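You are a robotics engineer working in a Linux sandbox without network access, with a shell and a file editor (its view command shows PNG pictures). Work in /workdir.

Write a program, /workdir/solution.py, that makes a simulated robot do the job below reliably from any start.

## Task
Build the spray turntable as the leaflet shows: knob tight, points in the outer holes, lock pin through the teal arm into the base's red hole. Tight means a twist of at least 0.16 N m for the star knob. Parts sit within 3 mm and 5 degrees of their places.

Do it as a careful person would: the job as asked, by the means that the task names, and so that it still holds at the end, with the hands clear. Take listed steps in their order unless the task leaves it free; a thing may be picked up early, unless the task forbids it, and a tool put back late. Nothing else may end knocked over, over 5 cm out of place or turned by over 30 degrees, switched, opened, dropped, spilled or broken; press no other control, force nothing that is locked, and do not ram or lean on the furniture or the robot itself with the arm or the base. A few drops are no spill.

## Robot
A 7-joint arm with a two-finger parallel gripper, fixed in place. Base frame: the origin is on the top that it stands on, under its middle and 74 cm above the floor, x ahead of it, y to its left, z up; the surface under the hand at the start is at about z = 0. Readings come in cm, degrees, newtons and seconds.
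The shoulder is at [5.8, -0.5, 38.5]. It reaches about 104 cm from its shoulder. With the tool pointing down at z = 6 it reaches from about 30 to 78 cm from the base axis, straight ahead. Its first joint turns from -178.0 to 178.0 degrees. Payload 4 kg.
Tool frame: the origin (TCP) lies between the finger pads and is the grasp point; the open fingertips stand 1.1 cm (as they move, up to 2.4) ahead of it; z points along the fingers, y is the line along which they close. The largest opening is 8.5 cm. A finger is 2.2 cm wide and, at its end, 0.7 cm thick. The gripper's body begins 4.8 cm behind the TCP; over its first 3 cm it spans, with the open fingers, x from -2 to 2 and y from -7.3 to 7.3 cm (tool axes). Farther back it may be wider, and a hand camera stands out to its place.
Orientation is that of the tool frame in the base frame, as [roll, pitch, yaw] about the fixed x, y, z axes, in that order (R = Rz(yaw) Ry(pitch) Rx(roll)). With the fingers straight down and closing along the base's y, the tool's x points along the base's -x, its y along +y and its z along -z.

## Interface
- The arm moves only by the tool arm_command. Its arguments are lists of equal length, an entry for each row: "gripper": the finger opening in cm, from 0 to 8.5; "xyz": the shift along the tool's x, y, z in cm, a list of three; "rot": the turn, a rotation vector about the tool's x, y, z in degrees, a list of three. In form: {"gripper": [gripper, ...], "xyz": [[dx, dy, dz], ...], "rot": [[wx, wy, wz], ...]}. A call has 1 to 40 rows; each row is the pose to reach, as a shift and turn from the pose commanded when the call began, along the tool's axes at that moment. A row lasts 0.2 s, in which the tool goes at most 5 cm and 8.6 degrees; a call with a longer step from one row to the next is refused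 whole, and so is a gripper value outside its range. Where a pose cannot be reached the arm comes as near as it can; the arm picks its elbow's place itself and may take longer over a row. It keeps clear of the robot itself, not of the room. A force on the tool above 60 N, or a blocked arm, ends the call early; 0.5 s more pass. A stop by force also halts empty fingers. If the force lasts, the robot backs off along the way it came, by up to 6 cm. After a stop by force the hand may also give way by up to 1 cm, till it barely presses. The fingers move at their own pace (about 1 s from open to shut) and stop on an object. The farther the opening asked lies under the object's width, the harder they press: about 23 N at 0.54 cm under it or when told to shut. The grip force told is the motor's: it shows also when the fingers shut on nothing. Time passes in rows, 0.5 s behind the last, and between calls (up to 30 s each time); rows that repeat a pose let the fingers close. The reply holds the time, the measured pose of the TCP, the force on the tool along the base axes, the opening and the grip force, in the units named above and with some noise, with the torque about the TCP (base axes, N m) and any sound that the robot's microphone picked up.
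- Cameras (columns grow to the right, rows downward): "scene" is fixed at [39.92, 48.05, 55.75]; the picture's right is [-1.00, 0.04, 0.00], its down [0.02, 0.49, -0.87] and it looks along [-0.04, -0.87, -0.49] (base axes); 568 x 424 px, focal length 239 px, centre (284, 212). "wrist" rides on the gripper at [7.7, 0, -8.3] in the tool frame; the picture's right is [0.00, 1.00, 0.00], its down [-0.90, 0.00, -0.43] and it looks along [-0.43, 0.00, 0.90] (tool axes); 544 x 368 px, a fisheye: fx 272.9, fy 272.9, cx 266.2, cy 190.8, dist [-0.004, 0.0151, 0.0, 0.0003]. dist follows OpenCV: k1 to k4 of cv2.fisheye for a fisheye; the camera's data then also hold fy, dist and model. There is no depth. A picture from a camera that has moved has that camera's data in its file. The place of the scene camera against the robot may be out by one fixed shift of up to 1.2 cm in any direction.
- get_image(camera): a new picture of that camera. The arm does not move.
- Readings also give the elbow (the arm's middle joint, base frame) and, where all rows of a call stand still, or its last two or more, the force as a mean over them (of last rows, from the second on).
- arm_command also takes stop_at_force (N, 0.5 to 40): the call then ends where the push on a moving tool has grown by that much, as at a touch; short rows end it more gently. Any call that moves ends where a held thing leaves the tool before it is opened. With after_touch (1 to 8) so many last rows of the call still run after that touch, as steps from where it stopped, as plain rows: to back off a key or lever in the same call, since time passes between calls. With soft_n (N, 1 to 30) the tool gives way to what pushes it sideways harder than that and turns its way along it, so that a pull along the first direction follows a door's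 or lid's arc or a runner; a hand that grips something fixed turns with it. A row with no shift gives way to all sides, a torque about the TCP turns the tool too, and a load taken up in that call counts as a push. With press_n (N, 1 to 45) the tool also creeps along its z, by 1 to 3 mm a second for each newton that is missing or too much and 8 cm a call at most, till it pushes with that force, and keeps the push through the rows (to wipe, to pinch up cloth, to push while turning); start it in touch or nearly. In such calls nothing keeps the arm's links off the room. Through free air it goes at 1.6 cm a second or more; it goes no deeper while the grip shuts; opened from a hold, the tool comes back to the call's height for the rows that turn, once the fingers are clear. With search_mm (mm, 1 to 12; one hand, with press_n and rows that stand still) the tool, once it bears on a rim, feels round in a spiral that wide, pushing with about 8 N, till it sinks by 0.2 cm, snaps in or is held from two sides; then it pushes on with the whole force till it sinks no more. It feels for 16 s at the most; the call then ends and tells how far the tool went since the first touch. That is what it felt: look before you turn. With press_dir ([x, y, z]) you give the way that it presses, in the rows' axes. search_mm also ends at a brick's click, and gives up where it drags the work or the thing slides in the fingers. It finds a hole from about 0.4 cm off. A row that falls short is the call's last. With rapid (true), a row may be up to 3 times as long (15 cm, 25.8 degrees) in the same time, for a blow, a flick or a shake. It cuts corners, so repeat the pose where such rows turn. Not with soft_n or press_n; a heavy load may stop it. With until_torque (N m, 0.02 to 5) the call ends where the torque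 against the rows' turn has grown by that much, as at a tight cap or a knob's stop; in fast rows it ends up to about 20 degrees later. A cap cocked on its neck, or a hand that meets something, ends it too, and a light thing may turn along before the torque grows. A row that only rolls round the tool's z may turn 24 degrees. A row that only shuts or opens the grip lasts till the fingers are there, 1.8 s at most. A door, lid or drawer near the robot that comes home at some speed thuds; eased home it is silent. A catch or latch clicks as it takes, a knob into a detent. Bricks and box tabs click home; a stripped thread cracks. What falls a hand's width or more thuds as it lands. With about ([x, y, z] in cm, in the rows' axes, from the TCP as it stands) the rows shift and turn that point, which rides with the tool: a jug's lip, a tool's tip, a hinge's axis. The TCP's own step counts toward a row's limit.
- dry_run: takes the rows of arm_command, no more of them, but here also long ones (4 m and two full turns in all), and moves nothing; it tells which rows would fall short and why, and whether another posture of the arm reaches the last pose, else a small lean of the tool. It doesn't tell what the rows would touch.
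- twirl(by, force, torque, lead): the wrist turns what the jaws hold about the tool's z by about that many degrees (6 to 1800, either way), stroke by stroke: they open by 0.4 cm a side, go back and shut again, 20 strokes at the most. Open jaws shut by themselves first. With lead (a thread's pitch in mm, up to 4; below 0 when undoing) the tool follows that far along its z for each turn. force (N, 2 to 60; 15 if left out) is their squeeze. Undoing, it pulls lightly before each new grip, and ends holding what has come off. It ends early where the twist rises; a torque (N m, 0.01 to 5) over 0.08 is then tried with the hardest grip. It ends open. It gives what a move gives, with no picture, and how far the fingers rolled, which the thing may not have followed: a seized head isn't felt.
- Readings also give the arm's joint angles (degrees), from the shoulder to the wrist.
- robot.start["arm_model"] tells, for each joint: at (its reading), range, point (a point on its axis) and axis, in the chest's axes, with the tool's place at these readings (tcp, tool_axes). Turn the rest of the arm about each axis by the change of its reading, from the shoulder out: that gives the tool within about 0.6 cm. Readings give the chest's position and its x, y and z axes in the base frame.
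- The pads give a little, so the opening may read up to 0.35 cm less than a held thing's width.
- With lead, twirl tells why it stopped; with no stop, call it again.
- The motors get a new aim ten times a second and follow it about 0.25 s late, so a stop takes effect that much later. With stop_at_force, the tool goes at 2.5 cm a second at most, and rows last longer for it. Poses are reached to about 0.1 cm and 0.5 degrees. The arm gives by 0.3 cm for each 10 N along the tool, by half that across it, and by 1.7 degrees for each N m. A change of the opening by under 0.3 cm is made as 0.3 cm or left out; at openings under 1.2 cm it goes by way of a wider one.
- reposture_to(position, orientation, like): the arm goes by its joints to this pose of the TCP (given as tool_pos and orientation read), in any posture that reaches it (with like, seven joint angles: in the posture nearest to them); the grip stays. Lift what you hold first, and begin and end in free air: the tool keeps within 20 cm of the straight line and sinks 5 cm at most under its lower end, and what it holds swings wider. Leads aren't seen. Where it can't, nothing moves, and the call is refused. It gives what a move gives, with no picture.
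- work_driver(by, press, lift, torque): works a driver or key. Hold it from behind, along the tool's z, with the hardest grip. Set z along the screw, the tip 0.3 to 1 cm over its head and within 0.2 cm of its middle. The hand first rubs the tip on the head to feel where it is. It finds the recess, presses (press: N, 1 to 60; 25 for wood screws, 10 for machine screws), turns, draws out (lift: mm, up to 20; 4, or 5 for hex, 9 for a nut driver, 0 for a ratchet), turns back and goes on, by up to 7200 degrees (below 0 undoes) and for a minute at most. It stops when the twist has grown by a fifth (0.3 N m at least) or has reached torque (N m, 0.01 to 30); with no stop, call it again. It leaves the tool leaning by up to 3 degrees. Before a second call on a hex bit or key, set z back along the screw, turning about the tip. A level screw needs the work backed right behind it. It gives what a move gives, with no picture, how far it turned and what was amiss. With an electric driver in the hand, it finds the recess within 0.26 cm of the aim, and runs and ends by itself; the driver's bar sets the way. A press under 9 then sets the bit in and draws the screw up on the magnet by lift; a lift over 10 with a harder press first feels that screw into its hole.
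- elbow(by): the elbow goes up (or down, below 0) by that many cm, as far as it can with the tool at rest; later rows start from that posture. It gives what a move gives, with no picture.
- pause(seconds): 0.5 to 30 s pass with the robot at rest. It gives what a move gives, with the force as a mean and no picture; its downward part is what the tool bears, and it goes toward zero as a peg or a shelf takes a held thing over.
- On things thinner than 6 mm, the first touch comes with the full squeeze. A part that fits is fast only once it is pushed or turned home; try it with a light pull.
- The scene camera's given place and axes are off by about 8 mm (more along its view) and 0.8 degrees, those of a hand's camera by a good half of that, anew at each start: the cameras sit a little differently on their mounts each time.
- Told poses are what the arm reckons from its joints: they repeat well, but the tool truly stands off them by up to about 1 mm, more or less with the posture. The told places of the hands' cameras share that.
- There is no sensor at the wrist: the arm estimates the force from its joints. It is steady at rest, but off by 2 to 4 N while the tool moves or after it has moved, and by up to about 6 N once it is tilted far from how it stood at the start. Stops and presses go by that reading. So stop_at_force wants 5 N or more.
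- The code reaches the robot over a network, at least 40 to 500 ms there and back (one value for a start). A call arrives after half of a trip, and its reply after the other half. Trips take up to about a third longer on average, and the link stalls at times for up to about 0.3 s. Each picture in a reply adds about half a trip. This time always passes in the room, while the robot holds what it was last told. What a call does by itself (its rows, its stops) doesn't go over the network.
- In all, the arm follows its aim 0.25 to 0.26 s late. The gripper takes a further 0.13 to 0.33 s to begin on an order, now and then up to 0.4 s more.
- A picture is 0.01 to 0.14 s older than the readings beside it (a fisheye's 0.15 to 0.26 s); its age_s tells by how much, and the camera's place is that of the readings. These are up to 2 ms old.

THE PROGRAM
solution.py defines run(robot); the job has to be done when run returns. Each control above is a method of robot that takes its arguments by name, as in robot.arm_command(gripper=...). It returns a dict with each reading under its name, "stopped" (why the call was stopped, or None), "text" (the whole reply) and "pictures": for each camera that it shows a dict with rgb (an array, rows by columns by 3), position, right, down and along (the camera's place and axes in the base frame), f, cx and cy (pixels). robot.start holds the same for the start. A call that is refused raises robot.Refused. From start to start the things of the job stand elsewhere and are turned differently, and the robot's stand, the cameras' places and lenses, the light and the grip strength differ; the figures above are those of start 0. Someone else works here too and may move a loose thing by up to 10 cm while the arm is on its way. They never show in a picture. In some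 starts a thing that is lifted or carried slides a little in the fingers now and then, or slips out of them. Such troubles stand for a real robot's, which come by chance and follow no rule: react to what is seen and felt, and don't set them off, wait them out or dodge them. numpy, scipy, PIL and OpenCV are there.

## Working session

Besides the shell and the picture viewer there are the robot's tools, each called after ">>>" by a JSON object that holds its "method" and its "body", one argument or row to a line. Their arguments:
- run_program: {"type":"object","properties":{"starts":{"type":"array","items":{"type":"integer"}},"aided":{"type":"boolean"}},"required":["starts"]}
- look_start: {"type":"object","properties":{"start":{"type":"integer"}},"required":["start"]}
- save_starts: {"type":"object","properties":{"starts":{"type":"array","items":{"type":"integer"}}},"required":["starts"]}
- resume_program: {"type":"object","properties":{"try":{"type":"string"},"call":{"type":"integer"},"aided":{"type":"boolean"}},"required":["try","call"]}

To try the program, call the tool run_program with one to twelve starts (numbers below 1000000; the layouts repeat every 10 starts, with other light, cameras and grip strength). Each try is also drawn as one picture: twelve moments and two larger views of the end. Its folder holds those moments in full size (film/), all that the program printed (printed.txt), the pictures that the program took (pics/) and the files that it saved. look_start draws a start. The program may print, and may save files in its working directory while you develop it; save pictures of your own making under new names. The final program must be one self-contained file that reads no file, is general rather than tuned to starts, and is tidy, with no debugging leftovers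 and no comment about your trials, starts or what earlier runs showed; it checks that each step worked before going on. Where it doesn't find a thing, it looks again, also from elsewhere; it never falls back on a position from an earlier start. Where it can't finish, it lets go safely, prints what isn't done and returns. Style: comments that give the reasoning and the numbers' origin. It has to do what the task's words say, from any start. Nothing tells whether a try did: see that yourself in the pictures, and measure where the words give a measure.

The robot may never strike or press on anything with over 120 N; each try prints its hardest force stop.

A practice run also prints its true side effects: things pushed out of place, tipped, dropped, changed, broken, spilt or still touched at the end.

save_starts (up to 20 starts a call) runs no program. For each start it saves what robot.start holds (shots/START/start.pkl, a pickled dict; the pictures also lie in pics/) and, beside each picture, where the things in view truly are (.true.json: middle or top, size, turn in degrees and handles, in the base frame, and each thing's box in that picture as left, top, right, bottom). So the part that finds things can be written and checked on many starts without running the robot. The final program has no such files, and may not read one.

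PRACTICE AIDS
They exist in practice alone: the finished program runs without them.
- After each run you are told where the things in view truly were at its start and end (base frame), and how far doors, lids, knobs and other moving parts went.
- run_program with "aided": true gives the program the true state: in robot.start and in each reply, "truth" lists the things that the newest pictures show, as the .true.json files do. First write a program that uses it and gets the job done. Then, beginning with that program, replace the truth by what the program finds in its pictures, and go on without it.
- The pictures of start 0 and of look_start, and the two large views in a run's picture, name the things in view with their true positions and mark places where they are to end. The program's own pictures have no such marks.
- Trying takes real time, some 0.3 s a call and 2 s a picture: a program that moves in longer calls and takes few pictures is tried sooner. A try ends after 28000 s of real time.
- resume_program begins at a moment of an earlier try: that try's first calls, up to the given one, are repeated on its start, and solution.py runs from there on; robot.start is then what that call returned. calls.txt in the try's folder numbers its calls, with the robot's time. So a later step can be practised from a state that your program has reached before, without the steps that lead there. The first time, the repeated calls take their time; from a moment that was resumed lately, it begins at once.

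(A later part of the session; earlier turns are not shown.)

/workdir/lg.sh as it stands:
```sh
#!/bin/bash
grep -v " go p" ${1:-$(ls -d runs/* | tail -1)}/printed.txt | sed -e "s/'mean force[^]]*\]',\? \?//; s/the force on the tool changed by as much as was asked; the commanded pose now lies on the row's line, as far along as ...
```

```bash
cd /workdir && ./lg.sh | head -120; ls runs/008_start0
```

```text
188 start p[ 51.88 -11.77  12.16] e F[-0.4, 0.6, -0.8] M[-0.01, -0.12, 0.11] o4.68 f22.2 j[-16  44  -3 101   4  35  -3] 
194 touch p[ 51.94 -11.73  11.16] e[ 0.04 -0.03  0.66] F[-0.3, -0.6, 0.7] M[0.2, -0.1, 0.06] o4.68 f22.6 j[-36  51 -35 100  41  42  90] ["stopped in row 6: FORCE"]
   true star knob [51.9, -11.7, 9.0] -100.0 0 in tool [ 0.03 -0.03  2.16]
199 roll 250 p[ 51.93 -11.73  11.07] e F[1.4, -3.0, -1.6] M[-0.11, 0.07, 0.1] o4.68 f22.5 j[ 11  51  42 102 -47  46 -85] 
201 jaws p[ 51.94 -11.72  11.07] e F[1.3, 0.1, -0.5] M[0.04, 0.15, 0.14] o5.56 f0.1 j[ 12  52  42 102 -47  46 -86]
205 roll -250 p[ 51.95 -11.69  11.05] e F[0.3, 0.3, -2.1] M[0.03, 0.0, 0.15] o5.56 f0.0 j[-34  50 -30 100  36  40  94] 
207 jaws p[ 51.92 -11.7   11.09] e F[-0.1, 0.6, -1.9] M[0.01, 0.0, 0.01] o4.64 f22.8 j[-34  50 -30 100  36  40  94]
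   true star knob [51.9, -11.7, 8.9] 10.0 0 in tool [-0.   -0.02  2.19]
   true turntable base [51.9, -11.7, 4.1] -46.0 0 in tool [-0.03 -0.02  6.99]
214 roll 250 p[ 51.89 -11.74  11.01] e F[-1.1, -2.8, 0.7] M[-0.12, -0.03, 0.05] o4.6 f22.5 j[ 13  53  45 102 -50  47 -83] 
215 jaws p[ 51.91 -11.64  10.9 ] e F[0.6, 0.0, -2.3] M[0.12, 0.02, 0.03] o5.53 f0.0 j[ 14  53  45 102 -50  48 -83]
219 roll -250 p[ 51.9  -11.67  10.96] e F[0.7, -1.1, -2.0] M[0.2, 0.11, -0.05] o5.53 f0.1 j[-33  50 -30 100  37  40  94] 
221 jaws p[ 51.91 -11.68  10.98] e F[0.9, -1.3, -2.2] M[0.21, 0.28, 0.06] o4.64 f22.3 j[-34  50 -30 100  37  41  94]
225 roll 250 p[ 51.9  -11.75  10.9 ] e F[-1.0, -3.2, -1.5] M[-0.09, -0.13, 0.05] o4.64 f21.8 j[ 13  53  45 102 -51  47 -82] 
227 jaws p[ 51.91 -11.67  10.77] e F[-0.1, -0.9, -1.6] M[0.06, -0.06, 0.1] o5.49 f0.1 j[ 13  53  45 102 -50  48 -83]
231 roll -250 p[ 51.91 -11.65  10.75] e F[-0.3, -0.6, -1.3] M[0.22, -0.07, 0.05] o5.49 f0.1 j[-33  50 -30 100  37  40  94] 
233 jaws p[ 51.92 -11.67  10.9 ] e F[-0.1, -0.6, -1.8] M[0.21, -0.05, 0.03] o4.68 f22.7 j[-33  50 -30 100  37  40  94]
237 roll 250 p[ 51.88 -11.74  10.79] e F[-0.1, -2.5, 0.3] M[0.1, -0.1, 0.09] o4.68 f22.3 j[ 13  53  45 102 -50  47 -83] 
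239 jaws p[ 51.9  -11.65  10.67] e F[0.6, -0.4, -1.4] M[0.14, 0.11, -0.02] o5.56 f0.0 j[ 13  53  44 102 -50  47 -83]
243 roll -250 p[ 51.87 -11.68  10.75] e F[0.9, -0.2, -0.3] M[-0.01, 0.16, 0.09] o5.56 f0.1 j[-34  50 -30 100  37  40  94] 
245 jaws p[ 51.88 -11.61  10.77] e F[1.1, -0.3, -0.4] M[0.03, 0.11, 0.03] o4.6 f22.8 j[-33  50 -30 100  37  40  93]
250 roll 250 p[ 51.87 -11.77  10.68] e F[1.6, -2.4, 1.1] M[0.07, 0.17, -0.05] o4.6 f22.5 j[ 12  52  43 102 -48  46 -84] 
251 jaws p[ 51.87 -11.68  10.61] e F[0.4, -0.5, -1.2] M[0.06, 0.1, 0.05] o5.53 f0.0 j[ 12  52  42 102 -49  46 -84]
255 roll -250 p[ 51.96 -11.68  10.66] e F[0.9, -1.6, -1.2] M[0.28, 0.25, 0.17] o5.53 f0.1 j[-33  50 -29 100  36  39  94] 
257 jaws p[ 51.94 -11.7   10.64] e F[0.9, -1.8, -0.7] M[0.35, 0.18, 0.02] o4.64 f22.9 j[-33  50 -29 100  36  39  94]
261 roll 250 p[ 51.94 -11.7   10.53] e F[-0.5, -5.8, -0.7] M[0.39, 0.06, -0.01] o4.64 f23.3 j[ 15  54  47 102 -52  48 -81] 
263 jaws p[ 51.93 -11.61  10.53] e F[0.7, -2.4, -1.4] M[0.48, 0.13, 0.13] o5.53 f0.0 j[ 14  54  47 102 -52  49 -81]
267 roll -250 p[ 51.92 -11.66  10.49] e F[3.5, -0.6, -0.8] M[0.16, 0.41, 0.0] o5.53 f0.1 j[-33  50 -29 100  36  39  94] 
269 jaws p[ 51.9  -11.65  10.49] e F[2.8, -0.6, -1.0] M[0.08, 0.37, -0.04] o4.68 f22.9 j[-33  50 -29 100  36  39  94]
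274 roll 250 p[ 51.86 -11.76  10.4 ] e F[-1.0, -3.6, -3.3] M[0.0, -0.32, 0.03] o4.68 f22.9 j[ 15  54  47 102 -53  48 -81] 
276 jaws p[ 51.89 -11.64  10.44] e F[-0.1, -0.7, -2.7] M[0.21, -0.03, 0.05] o5.56 f0.0 j[ 14  54  47 102 -53  49 -80]
280 roll -250 p[ 51.85 -11.71  10.37] e F[-1.0, 0.5, -0.8] M[-0.06, -0.04, 0.02] o5.56 f0.1 j[-33  51 -29 100  36  40  95] 
282 jaws p[ 51.92 -11.69  10.43] e F[-0.7, 0.5, -0.7] M[-0.04, -0.08, 0.1] o4.6 f22.5 j[-33  51 -29 100  36  40  94]
   true star knob [51.9, -11.7, 8.4] -51.0 0 in tool [-0.01 -0.02  2.03]
   true turntable base [51.9, -11.7, 4.1] -46.0 0 in tool [-0.04 -0.    6.33]
real 121.94739103317261
316 twirl p[ 51.92 -11.72  10.35] e F[-0.4, 0.0, -1.5] M[0.06, -0.06, 0.19] o6.84 f0.1 j[ -7  46  12 101 -17  34 -25] ['fingers rolled: 400.0', 'strokes: 4', 'stopped: the twist at the wrist rose to the torque asked for']
real 163.1224491596222
   true star knob [51.9, -11.7, 8.2] -98.0 0 in tool [-0.02  0.02  2.15]
   true turntable base [51.9, -11.7, 4.1] -46.0 0 in tool [0.   0.04 6.25]
   true lower cross arm [51.9, -11.7, 5.4] 134.0 0 in tool [-0.    0.03  4.95]
320 jaws p[ 51.92 -11.7   10.39] e F[-0.1, -1.3, 0.2] M[0.25, -0.05, 0.06] o4.68 f22.9 j[-13  46   3 101  -3  33   3]
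   true star knob [51.9, -11.7, 8.2] -98.0 0 in tool [-0.02  0.    2.19]
322 roll 0.4 p[ 51.92 -11.7   10.39] e F[-0.2, -1.5, 0.4] M[0.25, -0.05, 0.23] o4.68 f22.3 j[-13  46   3 101  -3  33   3] 
323 roll 0.4 p[ 51.92 -11.7   10.39] e F[-0.2, -1.5, 0.3] M[0.25, -0.04, 0.23] o4.68 f22.8 j[-13  46   3 101  -3  33   3] 
324 roll 0.4 p[ 51.92 -11.7   10.39] e F[-0.1, -1.4, 0.3] M[0.2, 0.06, 0.39] o4.68 f22.4 j[-12  46   3 101  -4  33   3] 
   true star knob [51.9, -11.7, 8.2] -99.0 0 in tool [-0.02  0.    2.19]
   true turntable base [51.9, -11.7, 4.1] -46.0 0 in tool [-0.02 -0.01  6.29]
326 roll 0.4 p[ 51.92 -11.7   10.39] e F[-0.1, -1.0, 0.6] M[0.11, 0.07, 0.43] o4.68 f22.6 j[-12  46   3 101  -4  33   2] 
327 roll 0.4 p[ 51.92 -11.7   10.39] e F[-0.2, -0.8, 0.6] M[0.14, 0.02, 0.36] o4.68 f22.8 j[-12  46   3 101  -4  33   2] 
328 roll 0.4 p[ 51.92 -11.7   10.39] e F[-0.1, -1.2, 0.4] M[0.2, 0.02, 0.43] o4.68 f22.8 j[-12  46   3 101  -4  33   2] 
   true star knob [51.9, -11.7, 8.2] -100.0 0 in tool [-0.02  0.    2.19]
   true turntable base [51.9, -11.7, 4.1] -47.0 0 in tool [-0.02 -0.01  6.29]
330 roll 2 p[ 51.93 -11.71  10.39] e F[-0.9, -0.7, 0.2] M[0.17, -0.17, 0.47] o4.64 f22.0 j[-12  46   4 101  -5  33   0] 
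331 roll 2 p[ 51.94 -11.71  10.39] e F[-1.0, -0.9, -0.5] M[0.1, -0.27, 0.39] o4.6 f21.7 j[-12  46   4 101  -5  33  -1] 
332 roll 2 p[ 51.93 -11.72  10.39] e F[-1.3, 0.3, 0.2] M[-0.1, -0.34, 0.2] o4.6 f22.1 j[-12  46   4 101  -6  33  -2] 
   true star knob [51.9, -11.7, 8.2] -100.0 0 in tool [-0.04 -0.01  2.19]
   true turntable base [51.9, -11.7, 4.1] -47.0 0 in tool [-0.04 -0.01  6.29]
334 roll 2 p[ 51.94 -11.72  10.4 ] e F[-1.1, 0.0, -0.4] M[-0.02, -0.19, 0.4] o4.56 f20.4 j[-11  46   5 101  -7  33  -4] 
335 roll 2 p[ 51.95 -11.73  10.4 ] e F[-0.9, -0.2, -0.2] M[0.01, -0.14, 0.61] o4.56 f20.7 j[-11  46   5 101  -7  33  -5] 
336 roll 2 p[ 51.96 -11.73  10.4 ] e F[-1.4, -0.7, 0.4] M[-0.01, -0.21, 0.87] o4.6 f20.5 j[-11  46   6 101  -8  33  -6] 
   true star knob [51.9, -11.7, 8.2] -100.0 0 in tool [-0.07  0.    2.2 ]
   true turntable base [51.9, -11.7, 4.1] -47.0 0 in tool [-0.07  0.01  6.3 ]
338 jaws p[ 51.96 -11.73  10.39] e F[-1.2, 0.6, -0.3] M[-0.03, -0.18, 0.03] o5.49 f0.0 j[-11  46   6 101  -8  33  -7]
   true lower cross arm [51.9, -11.7, 5.4] 134.0 0 in tool [-0.03 -0.   10.98]
   true turntable base [51.9, -11.7, 4.1] -47.0 0 in tool [-0.03  0.   12.28]
   true lock pin [35.2, 8.0, 4.4] 150.0 0 in tool [-0.04 -0.01  9.1 ]
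354 down p[35.15  7.98  8.61] e[-0.05 -0.02  0.11] F[-0.1, 0.8, -0.7] M[0.0, -0.05, 0.14] o3.16 f0.1 j[ 18  40   3 134 -19   6 -26] 
356 jaws p[35.14  7.97  8.6 ] e F[-0.2, 0.6, -0.6] M[-0.02, -0.04, 0.16] o1.79 f22.7 j[ 18  40   3 134 -19   6 -26]
   true lock pin [35.2, 7.9, 4.4] 150.0 0 in tool [0.08 0.02 4.2 ]
357 lift p[35.24  8.05 11.02] e[0.04 0.05 0.02] F[1.0, 0.7, -2.2] M[-0.01, 0.1, -0.02] o1.79 f22.5 j[ 20  35   6 134 -18  12 -27] 
   true lock pin [55.7, -15.6, 10.7] -137.0 0 in tool [0.14 0.02 4.24]
369 insert p[ 55.74 -15.73   8.82] e[ 0.09 -0.01  0.02] F[-1.8, 0.7, -0.2] M[0.15, -0.01, 0.03] o1.79 f22.8 j[-20  52  -4  91   5  38  56] 
   true lock pin [55.8, -15.7, 4.6] -137.0 0 in tool [0.09 0.   4.22]
371 jaws p[ 55.77 -15.78   8.82] e F[0.3, 0.1, -0.9] M[0.13, -0.07, 0.05] o2.76 f0.1 j[-20  52  -4  91   5  38  56]
   true lock pin [55.8, -15.7, 4.5] -137.0 0 in tool [ 0.14 -0.02 10.3 ]
   true painting point [47.8, 7.6, 3.7] 150.0 0 in tool [-0.04  0.02  6.2 ]
388 down p[47.77  7.65  5.01] e[-0.03  0.05  0.06] F[0.6, -0.3, 0.4] M[0.13, 0.07, 0.06] o3.56 f0.1 j[ 18  50  11 111 -23  21 -19] 
390 jaws p[47.77  7.68  5.01] e F[0.6, 0.5, 0.3] M[-0.02, 0.07, 0.01] o2.41 f23.3 j[ 17  50  10 112 -23  20 -19]
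   true painting point [47.8, 7.7, 3.7] 150.0 0 in tool [ 0.01 -0.03  1.31]
391 lift p[47.79  7.51  7.53] e[-0.01 -0.09  0.08] F[0.7, 0.0, -1.6] M[0.07, 0.06, 0.06] o2.41 f22.2 j[ 19  47  12 112 -22  24 -20] 
   true painting point [62.1, -22.6, 9.5] 158.0 1 in tool [-0.03 -0.12  1.39]
402 insert p[ 62.16 -22.66   8.82] e[ 0.03  0.01 -0.03] F[1.0, -0.5, 0.2] M[0.15, 0.17, 0.19] o2.41 f22.8 j[-16  60  13  70 -15  52  10] 
   true painting point [62.2, -22.6, 7.5] 157.0 0 in tool [ 0.01 -0.06  1.32]
404 jaws p[ 62.14 -22.66   8.81] e F[1.1, -0.5, -0.1] M[0.13, 0.18, 0.2] o3.35 f0.0 j[-16  60  13  70 -15  51  10]
   true painting point [62.2, -22.6, 7.5] 157.0 0 in tool [ 0.1  -0.05  7.26]
   true painting point [44.7, 2.4, 3.7] 149.0 0 in tool [-0.09  0.03  6.31]
416 down p[44.93  2.48  7.63] e[0.13 0.08 2.68] F[0.9, 0.4, 4.4] M[0.06, 0.25, 0.0] o3.68 f0.1 j[ 10  45  10 118 -22  19 -12] ["stopped in row 2: FORCE"]
418 jaws p[44.85  2.4   7.56] e F[1.4, -1.9, 0.9] M[0.2, 0.15, 0.06] o1.12 f22.9 j[ 10  44  10 119 -23  18 -12]
   true painting point [44.7, 2.5, 3.7] 149.0 0 in tool [-0.2  -0.01  3.86]
420 lift p[44.85  2.4   7.56] e[0.05 0.   0.11] F[1.6, -1.6, 3.1] M[0.2, 0.19, 0.07] o1.12 f22.7 j[ 10  44  10 119 -23  18 -12] 
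   true painting point [62.8, -1.4, 6.9] 178.0 1 in tool [-0.17 -0.02  4.02]
429 insert p[63.15 -1.38 10.71] e[0.18 0.09 1.86] F[1.9, 0.6, 0.7] M[0.06, 0.11, -0.07] o1.04 f22.8 j[  3  54   9  79 -10  47   7] ["stopped in row 4: FORCE"]
447 search p[63.12 -1.43 10.66] e F[4.9, 2.4, 4.7] M[0.08, 0.2, 0.1] o0.92 f22.1 j[  3  54   9  80 -10  46   5] ['the tool went since the first touch: [0.0, -0.06, 0.05]']
448 insert2 p[63.21 -1.46 10.74] e[ 0.09 -0.03  1.89] F[1.3, 1.2, 0.9] M[0.01, 0.12, 0.05] o0.92 f23.2 j[  3  54   9  79 -10  47   5] ["stopped in row 3: FORCE"]
   true painting point [63.0, -1.5, 6.6] -176.0 4 in tool [-0.23  0.07  4.14]
451 jaws p[63.19 -1.47 10.82] e F[1.0, 0.8, -2.9] M[-0.01, -0.01, 0.09] o3.41 f0.0 j[  3  54   9  79 -10  47   5]
   true painting point [62.9, -1.6, 7.5] -176.0 0 in tool [-0.27  0.23  9.05]
   true painting point [43.0, 10.4, 3.7] 150.0 0 in tool [ 1.11 -0.02  6.22]
464 down p[43.49 10.1   5.17] e[ 0.01 -0.02  0.09] F[2.1, -2.1, -1.0] M[0.47, 0.17, 0.09] o3.72 f0.1 j[ 12  52   6 106 -24  36 -16] 
465 jaws p[43.49 10.1   5.16] e F[2.1, -2.0, -0.8] M[0.47, 0.19, 0.1] o2.41 f23.1 j[ 12  52   6 106 -24  36 -16]
   true painting point [43.0, 10.4, 3.7] 150.0 0 in tool [-0.18 -0.01  1.56]
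467 lift p[43.49 10.1   7.55] e[ 0.01 -0.02 -0.03] F[2.0, -1.1, -1.7] M[0.25, 0.27, 0.09] o2.41 f22.7 j[ 12  49   7 107 -23  39 -17] 
   true painting point [41.8, -0.7, 9.6] 178.0 0 in tool [-0.13 -0.01  1.47]
477 insert p[42.21 -0.78  9.  ] e[-0.02 -0.04  0.02] F[1.5, 2.2, -1.0] M[-0.29, 0.09, 0.17] o2.41 f23.0 j[  4  47   7 108  -8  41   8] 
   true painting point [41.7, -0.8, 7.5] 178.0 0 in tool [-0.11  0.03  1.58]
479 jaws p[42.21 -0.79  8.99] e F[1.5, 2.0, -0.8] M[-0.26, 0.14, 0.16] o3.35 f0.1 j[  3  47   7 108  -8  41   8]
   true painting point [41.7, -0.8, 7.5] 178.0 0 in tool [1.4  0.03 7.42]
   true painting point [40.0, 5.2, 3.7] 150.0 0 in tool [ 0.12 -0.06  6.2 ]
491 down p[40.11  5.17  4.98] e[ 0.11 -0.03  0.03] F[1.6, 0.4, -1.7] M[-0.03, 0.17, 0.12] o3.68 f0.1 j[ 11  47   4 126 -22   7 -16] 
493 jaws p[40.1   5.17  5.02] e F[1.8, 0.2, -1.5] M[0.0, 0.2, 0.15] o2.41 f22.7 j[ 11  47   4 126 -22   7 -16]
   true painting point [40.0, 5.2, 3.7] 150.0 0 in tool [-0.11  0.02  1.32]
494 lift p[40.01  5.2   7.44] e[ 0.01  0.   -0.01] F[1.6, 0.9, -2.3] M[0.01, 0.22, 0.08] o2.41 f22.8 j[ 13  43   6 127 -22  11 -17] 
   true painting point [41.0, -21.9, 9.5] 147.0 0 in tool [-0.12 -0.03  1.31]
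504 insert p[ 41.08 -21.91   8.86] e[-0.05  0.02  0.01] F[0.4, -1.9, -1.9] M[0.15, 0.18, 0.1] o2.41 f23.0 j[-25  44  10 114 -17  24  16] 
   true painting point [41.0, -21.9, 7.5] 147.0 0 in tool [-0.07  0.03  1.36]
506 jaws p[ 41.12 -21.89   8.89] e F[1.0, -1.2, -2.3] M[0.17, 0.11, 0.13] o3.35 f0.1 j[-25  44  10 114 -17  24  16]
   true painting point [41.0, -21.9, 7.5] 147.0 0 in tool [-0.08  0.09  7.42]
101_knob_touch.pkl
102_k.pkl
103_k.pkl
104_k.pkl
105_k.pkl
106_k.pkl
107_k.pkl
108_k.pkl
109_k.pkl
110_knob_done.pkl
111_redview.pkl
112_lock pin_look.pkl
113_lock pin_grip.pkl
114_pinhigh.pkl
115_lock pin_over.pkl
116_lock pin_in.pkl
117_lock pin_done.pkl
118_redview.pkl
119_painting point_look.pkl
120_painting point_grip.pkl
121_pointhigh.pkl
122_painting point_over.pkl
123_painting point_in.pkl
124_painting point_done.pkl
125_painting point_look.pkl
126_painting point_grip.pkl
127_pointhigh.pkl
128_painting point_over.pkl
129_painting point_in.pkl
130_painting point_done.pkl
131_painting point_look.pkl
132_painting point_grip.pkl
133_pointhigh.pkl
134_painting point_over.pkl
135_painting point_in.pkl
136_painting point_done.pkl
137_painting point_look.pkl
138_painting point_grip.pkl
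139_pointhigh.pkl
140_painting point_over.pkl
141_painting point_in.pkl
142_painting point_done.pkl
143_end.pkl
calls.txt
film
film.png
pics
printed.txt
solution.py
```

View /workdir/runs/008_start0/film.png

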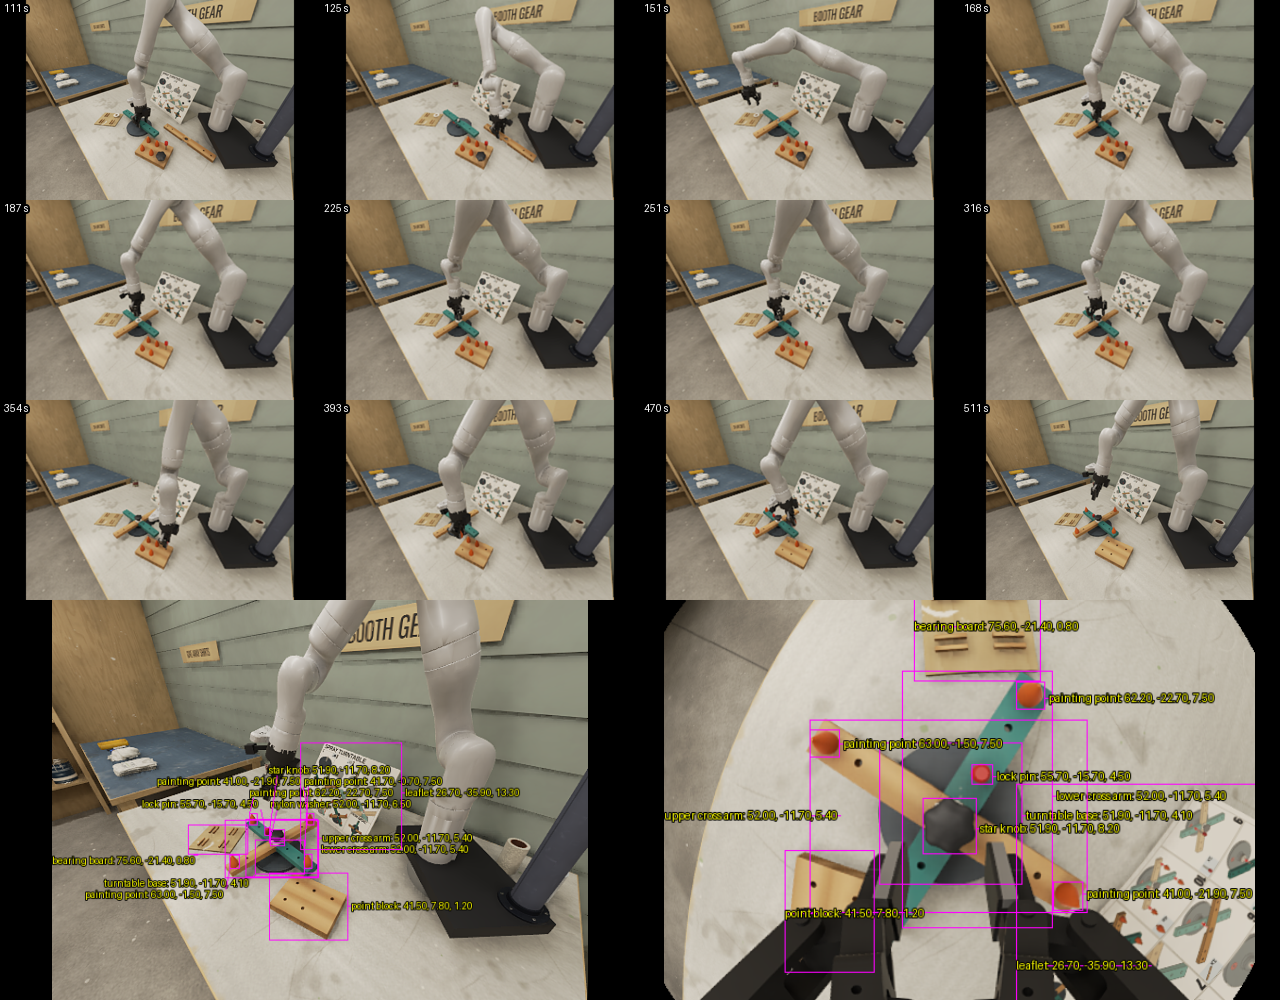

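```bash
cd /workdir && cat mont.py pk.py && python3 mont.py v/a.png 3 0.9 shots/{0,1,2,3,4,5,6,7,8,19,13,16}/pics/000_scene.png && ls runs/006_start0 runs/007_start0 | tr '\n' ' '
```

```text
import sys, cv2, numpy as np
def mont(files, cols, out, scale=1.0):
    ims=[cv2.imread(f) if isinstance(f,str) else f for f in files]
    ims=[cv2.resize(i,None,fx=scale,fy=scale,interpolation=cv2.INTER_CUBIC if scale>1 else cv2.INTER_AREA) for i in ims]
    h=max(i.shape[0] for i in ims); w=max(i.shape[1] for i in ims)
    rows=(len(ims)+cols-1)//cols
    M=np.zeros((rows*h,cols*w,3),np.uint8)
    for k,i in enumerate(ims):
        r,c=divmod(k,cols); M[r*h:r*h+i.shape[0],c*w:c*w+i.shape[1]]=i
    cv2.imwrite(out,M)
if __name__=='__main__':
    mont(sys.argv[4:],int(sys.argv[2]),sys.argv[1],float(sys.argv[3]))
import sys,pickle,cv2
from mont import mont
def img(f):
    r=pickle.load(open(f,'rb')); p=list(r['pictures'].values())[0]; return p['rgb'][...,::-1].copy()
if __name__=='__main__':
    mont([img(f) for f in sys.argv[4:]],int(sys.argv[2]),sys.argv[1],float(sys.argv[3]))
runs/006_start0: 001_survey.pkl 002_bearing race_look.pkl 003_bearing race_grip.pkl 004_bearing race_over.pkl 005_bearing race_in.pkl 006_bearing race_done.pkl 007_roller cage_look.pkl 008_roller cage_grip.pkl 009_roller cage_over.pkl 010_roller cage_in.pkl 011_roller cage_done.pkl 012_bearing race_look.pkl 013_bearing race_grip.pkl 014_bearing race_over.pkl 015_bearing race_in.pkl 016_bearing race_done.pkl 017_lower cross arm_look.pkl 018_lower cross arm_grip.pkl 019_lower cross arm_over.pkl 020_lower cross arm_in.pkl 021_lower cross arm_done.pkl calls.txt film film.png pics printed.txt solution.py  runs/007_start0: 101_upper cross arm_look.pkl 102_upper cross arm_grip.pkl 103_upper cross arm_over.pkl 104_upper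 cross arm_in.pkl 105_upper cross arm_done.pkl 106_nylon washer_look.pkl 107_nylon washer_grip.pkl 108_nylon washer_over.pkl 109_nylon washer_in.pkl 110_nylon washer_done.pkl 111_star knob_look.pkl 112_star knob_grip.pkl 113_knob_over.pkl 114_knob_touch.pkl 115_knob_tw.pkl 116_knob_tw.pkl 117_knob_tw.pkl 118_knob_done.pkl 119_lock pin_look.pkl 120_lock pin_grip.pkl 121_lock pin_over.pkl 122_lock pin_in.pkl 123_lock pin_done.pkl 124_painting point_look.pkl 125_painting point_grip.pkl 126_painting point_over.pkl 127_painting point_in.pkl 128_painting point_done.pkl 129_painting point_look.pkl 130_painting point_grip.pkl 131_painting point_over.pkl 132_painting point_in.pkl 133_painting point_done.pkl 134_painting point_look.pkl 135_painting point_grip.pkl 136_painting point_over.pkl 137_painting point_in.pkl 138_painting point_done.pkl 139_painting point_look.pkl 140_painting point_grip.pkl 141_painting point_over.pkl 142_painting point_in.pkl 143_painting point_done.pkl 144_end.pkl calls.txt film film.png pics printed.txt solution.py 
```

View /workdir/v/a.png

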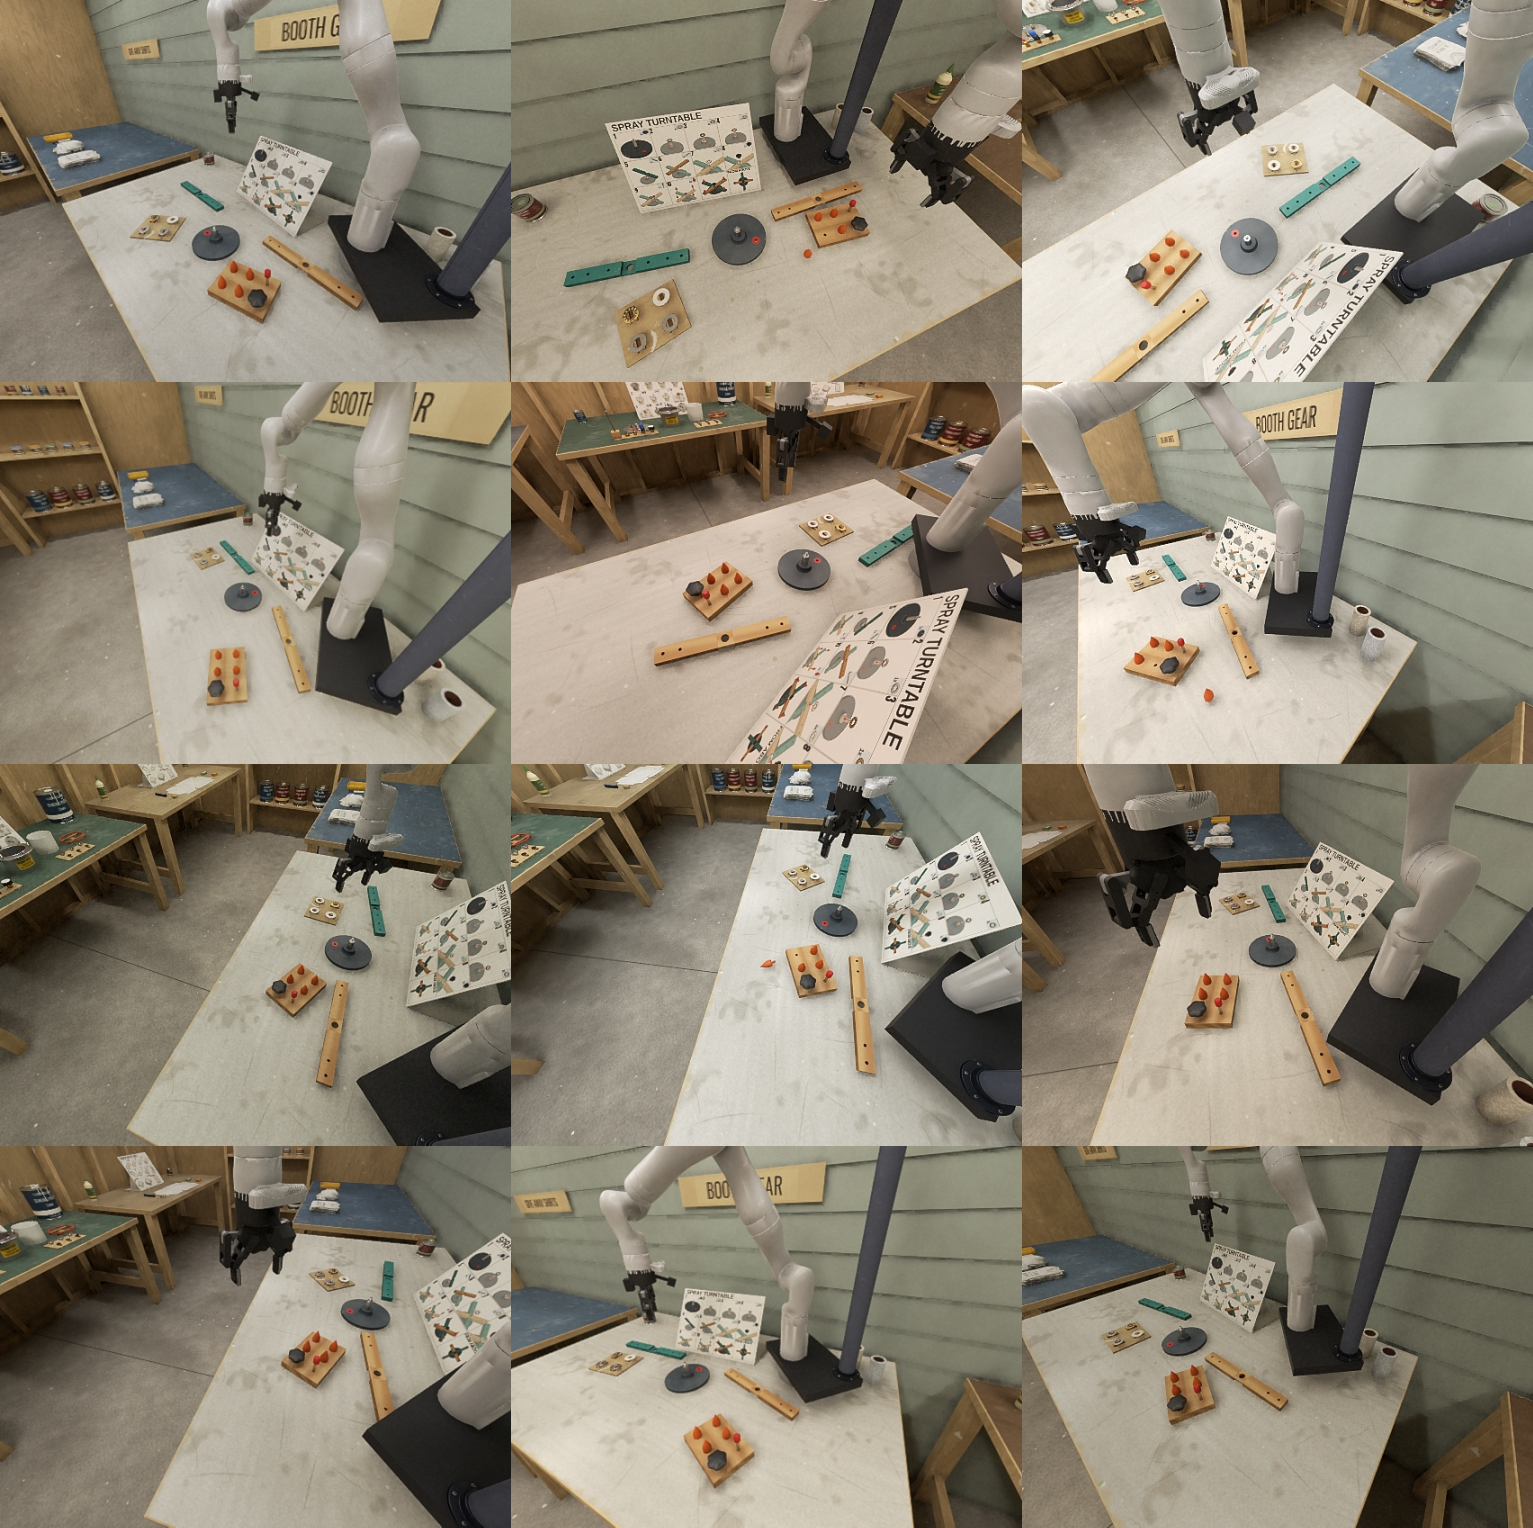

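```bash
cd /workdir && python3 pk.py v/a.png 3 1 runs/006_start0/{001,002,003,004,006,009,011,016,017,018,019,021}*.pkl && python3 pk.py v/b.png 3 1 runs/007_start0/{101,103,105,106,108,110,111,113}*.pkl runs/008_start0/{111,115,118,122}*.pkl
```

```text
(no output)
```

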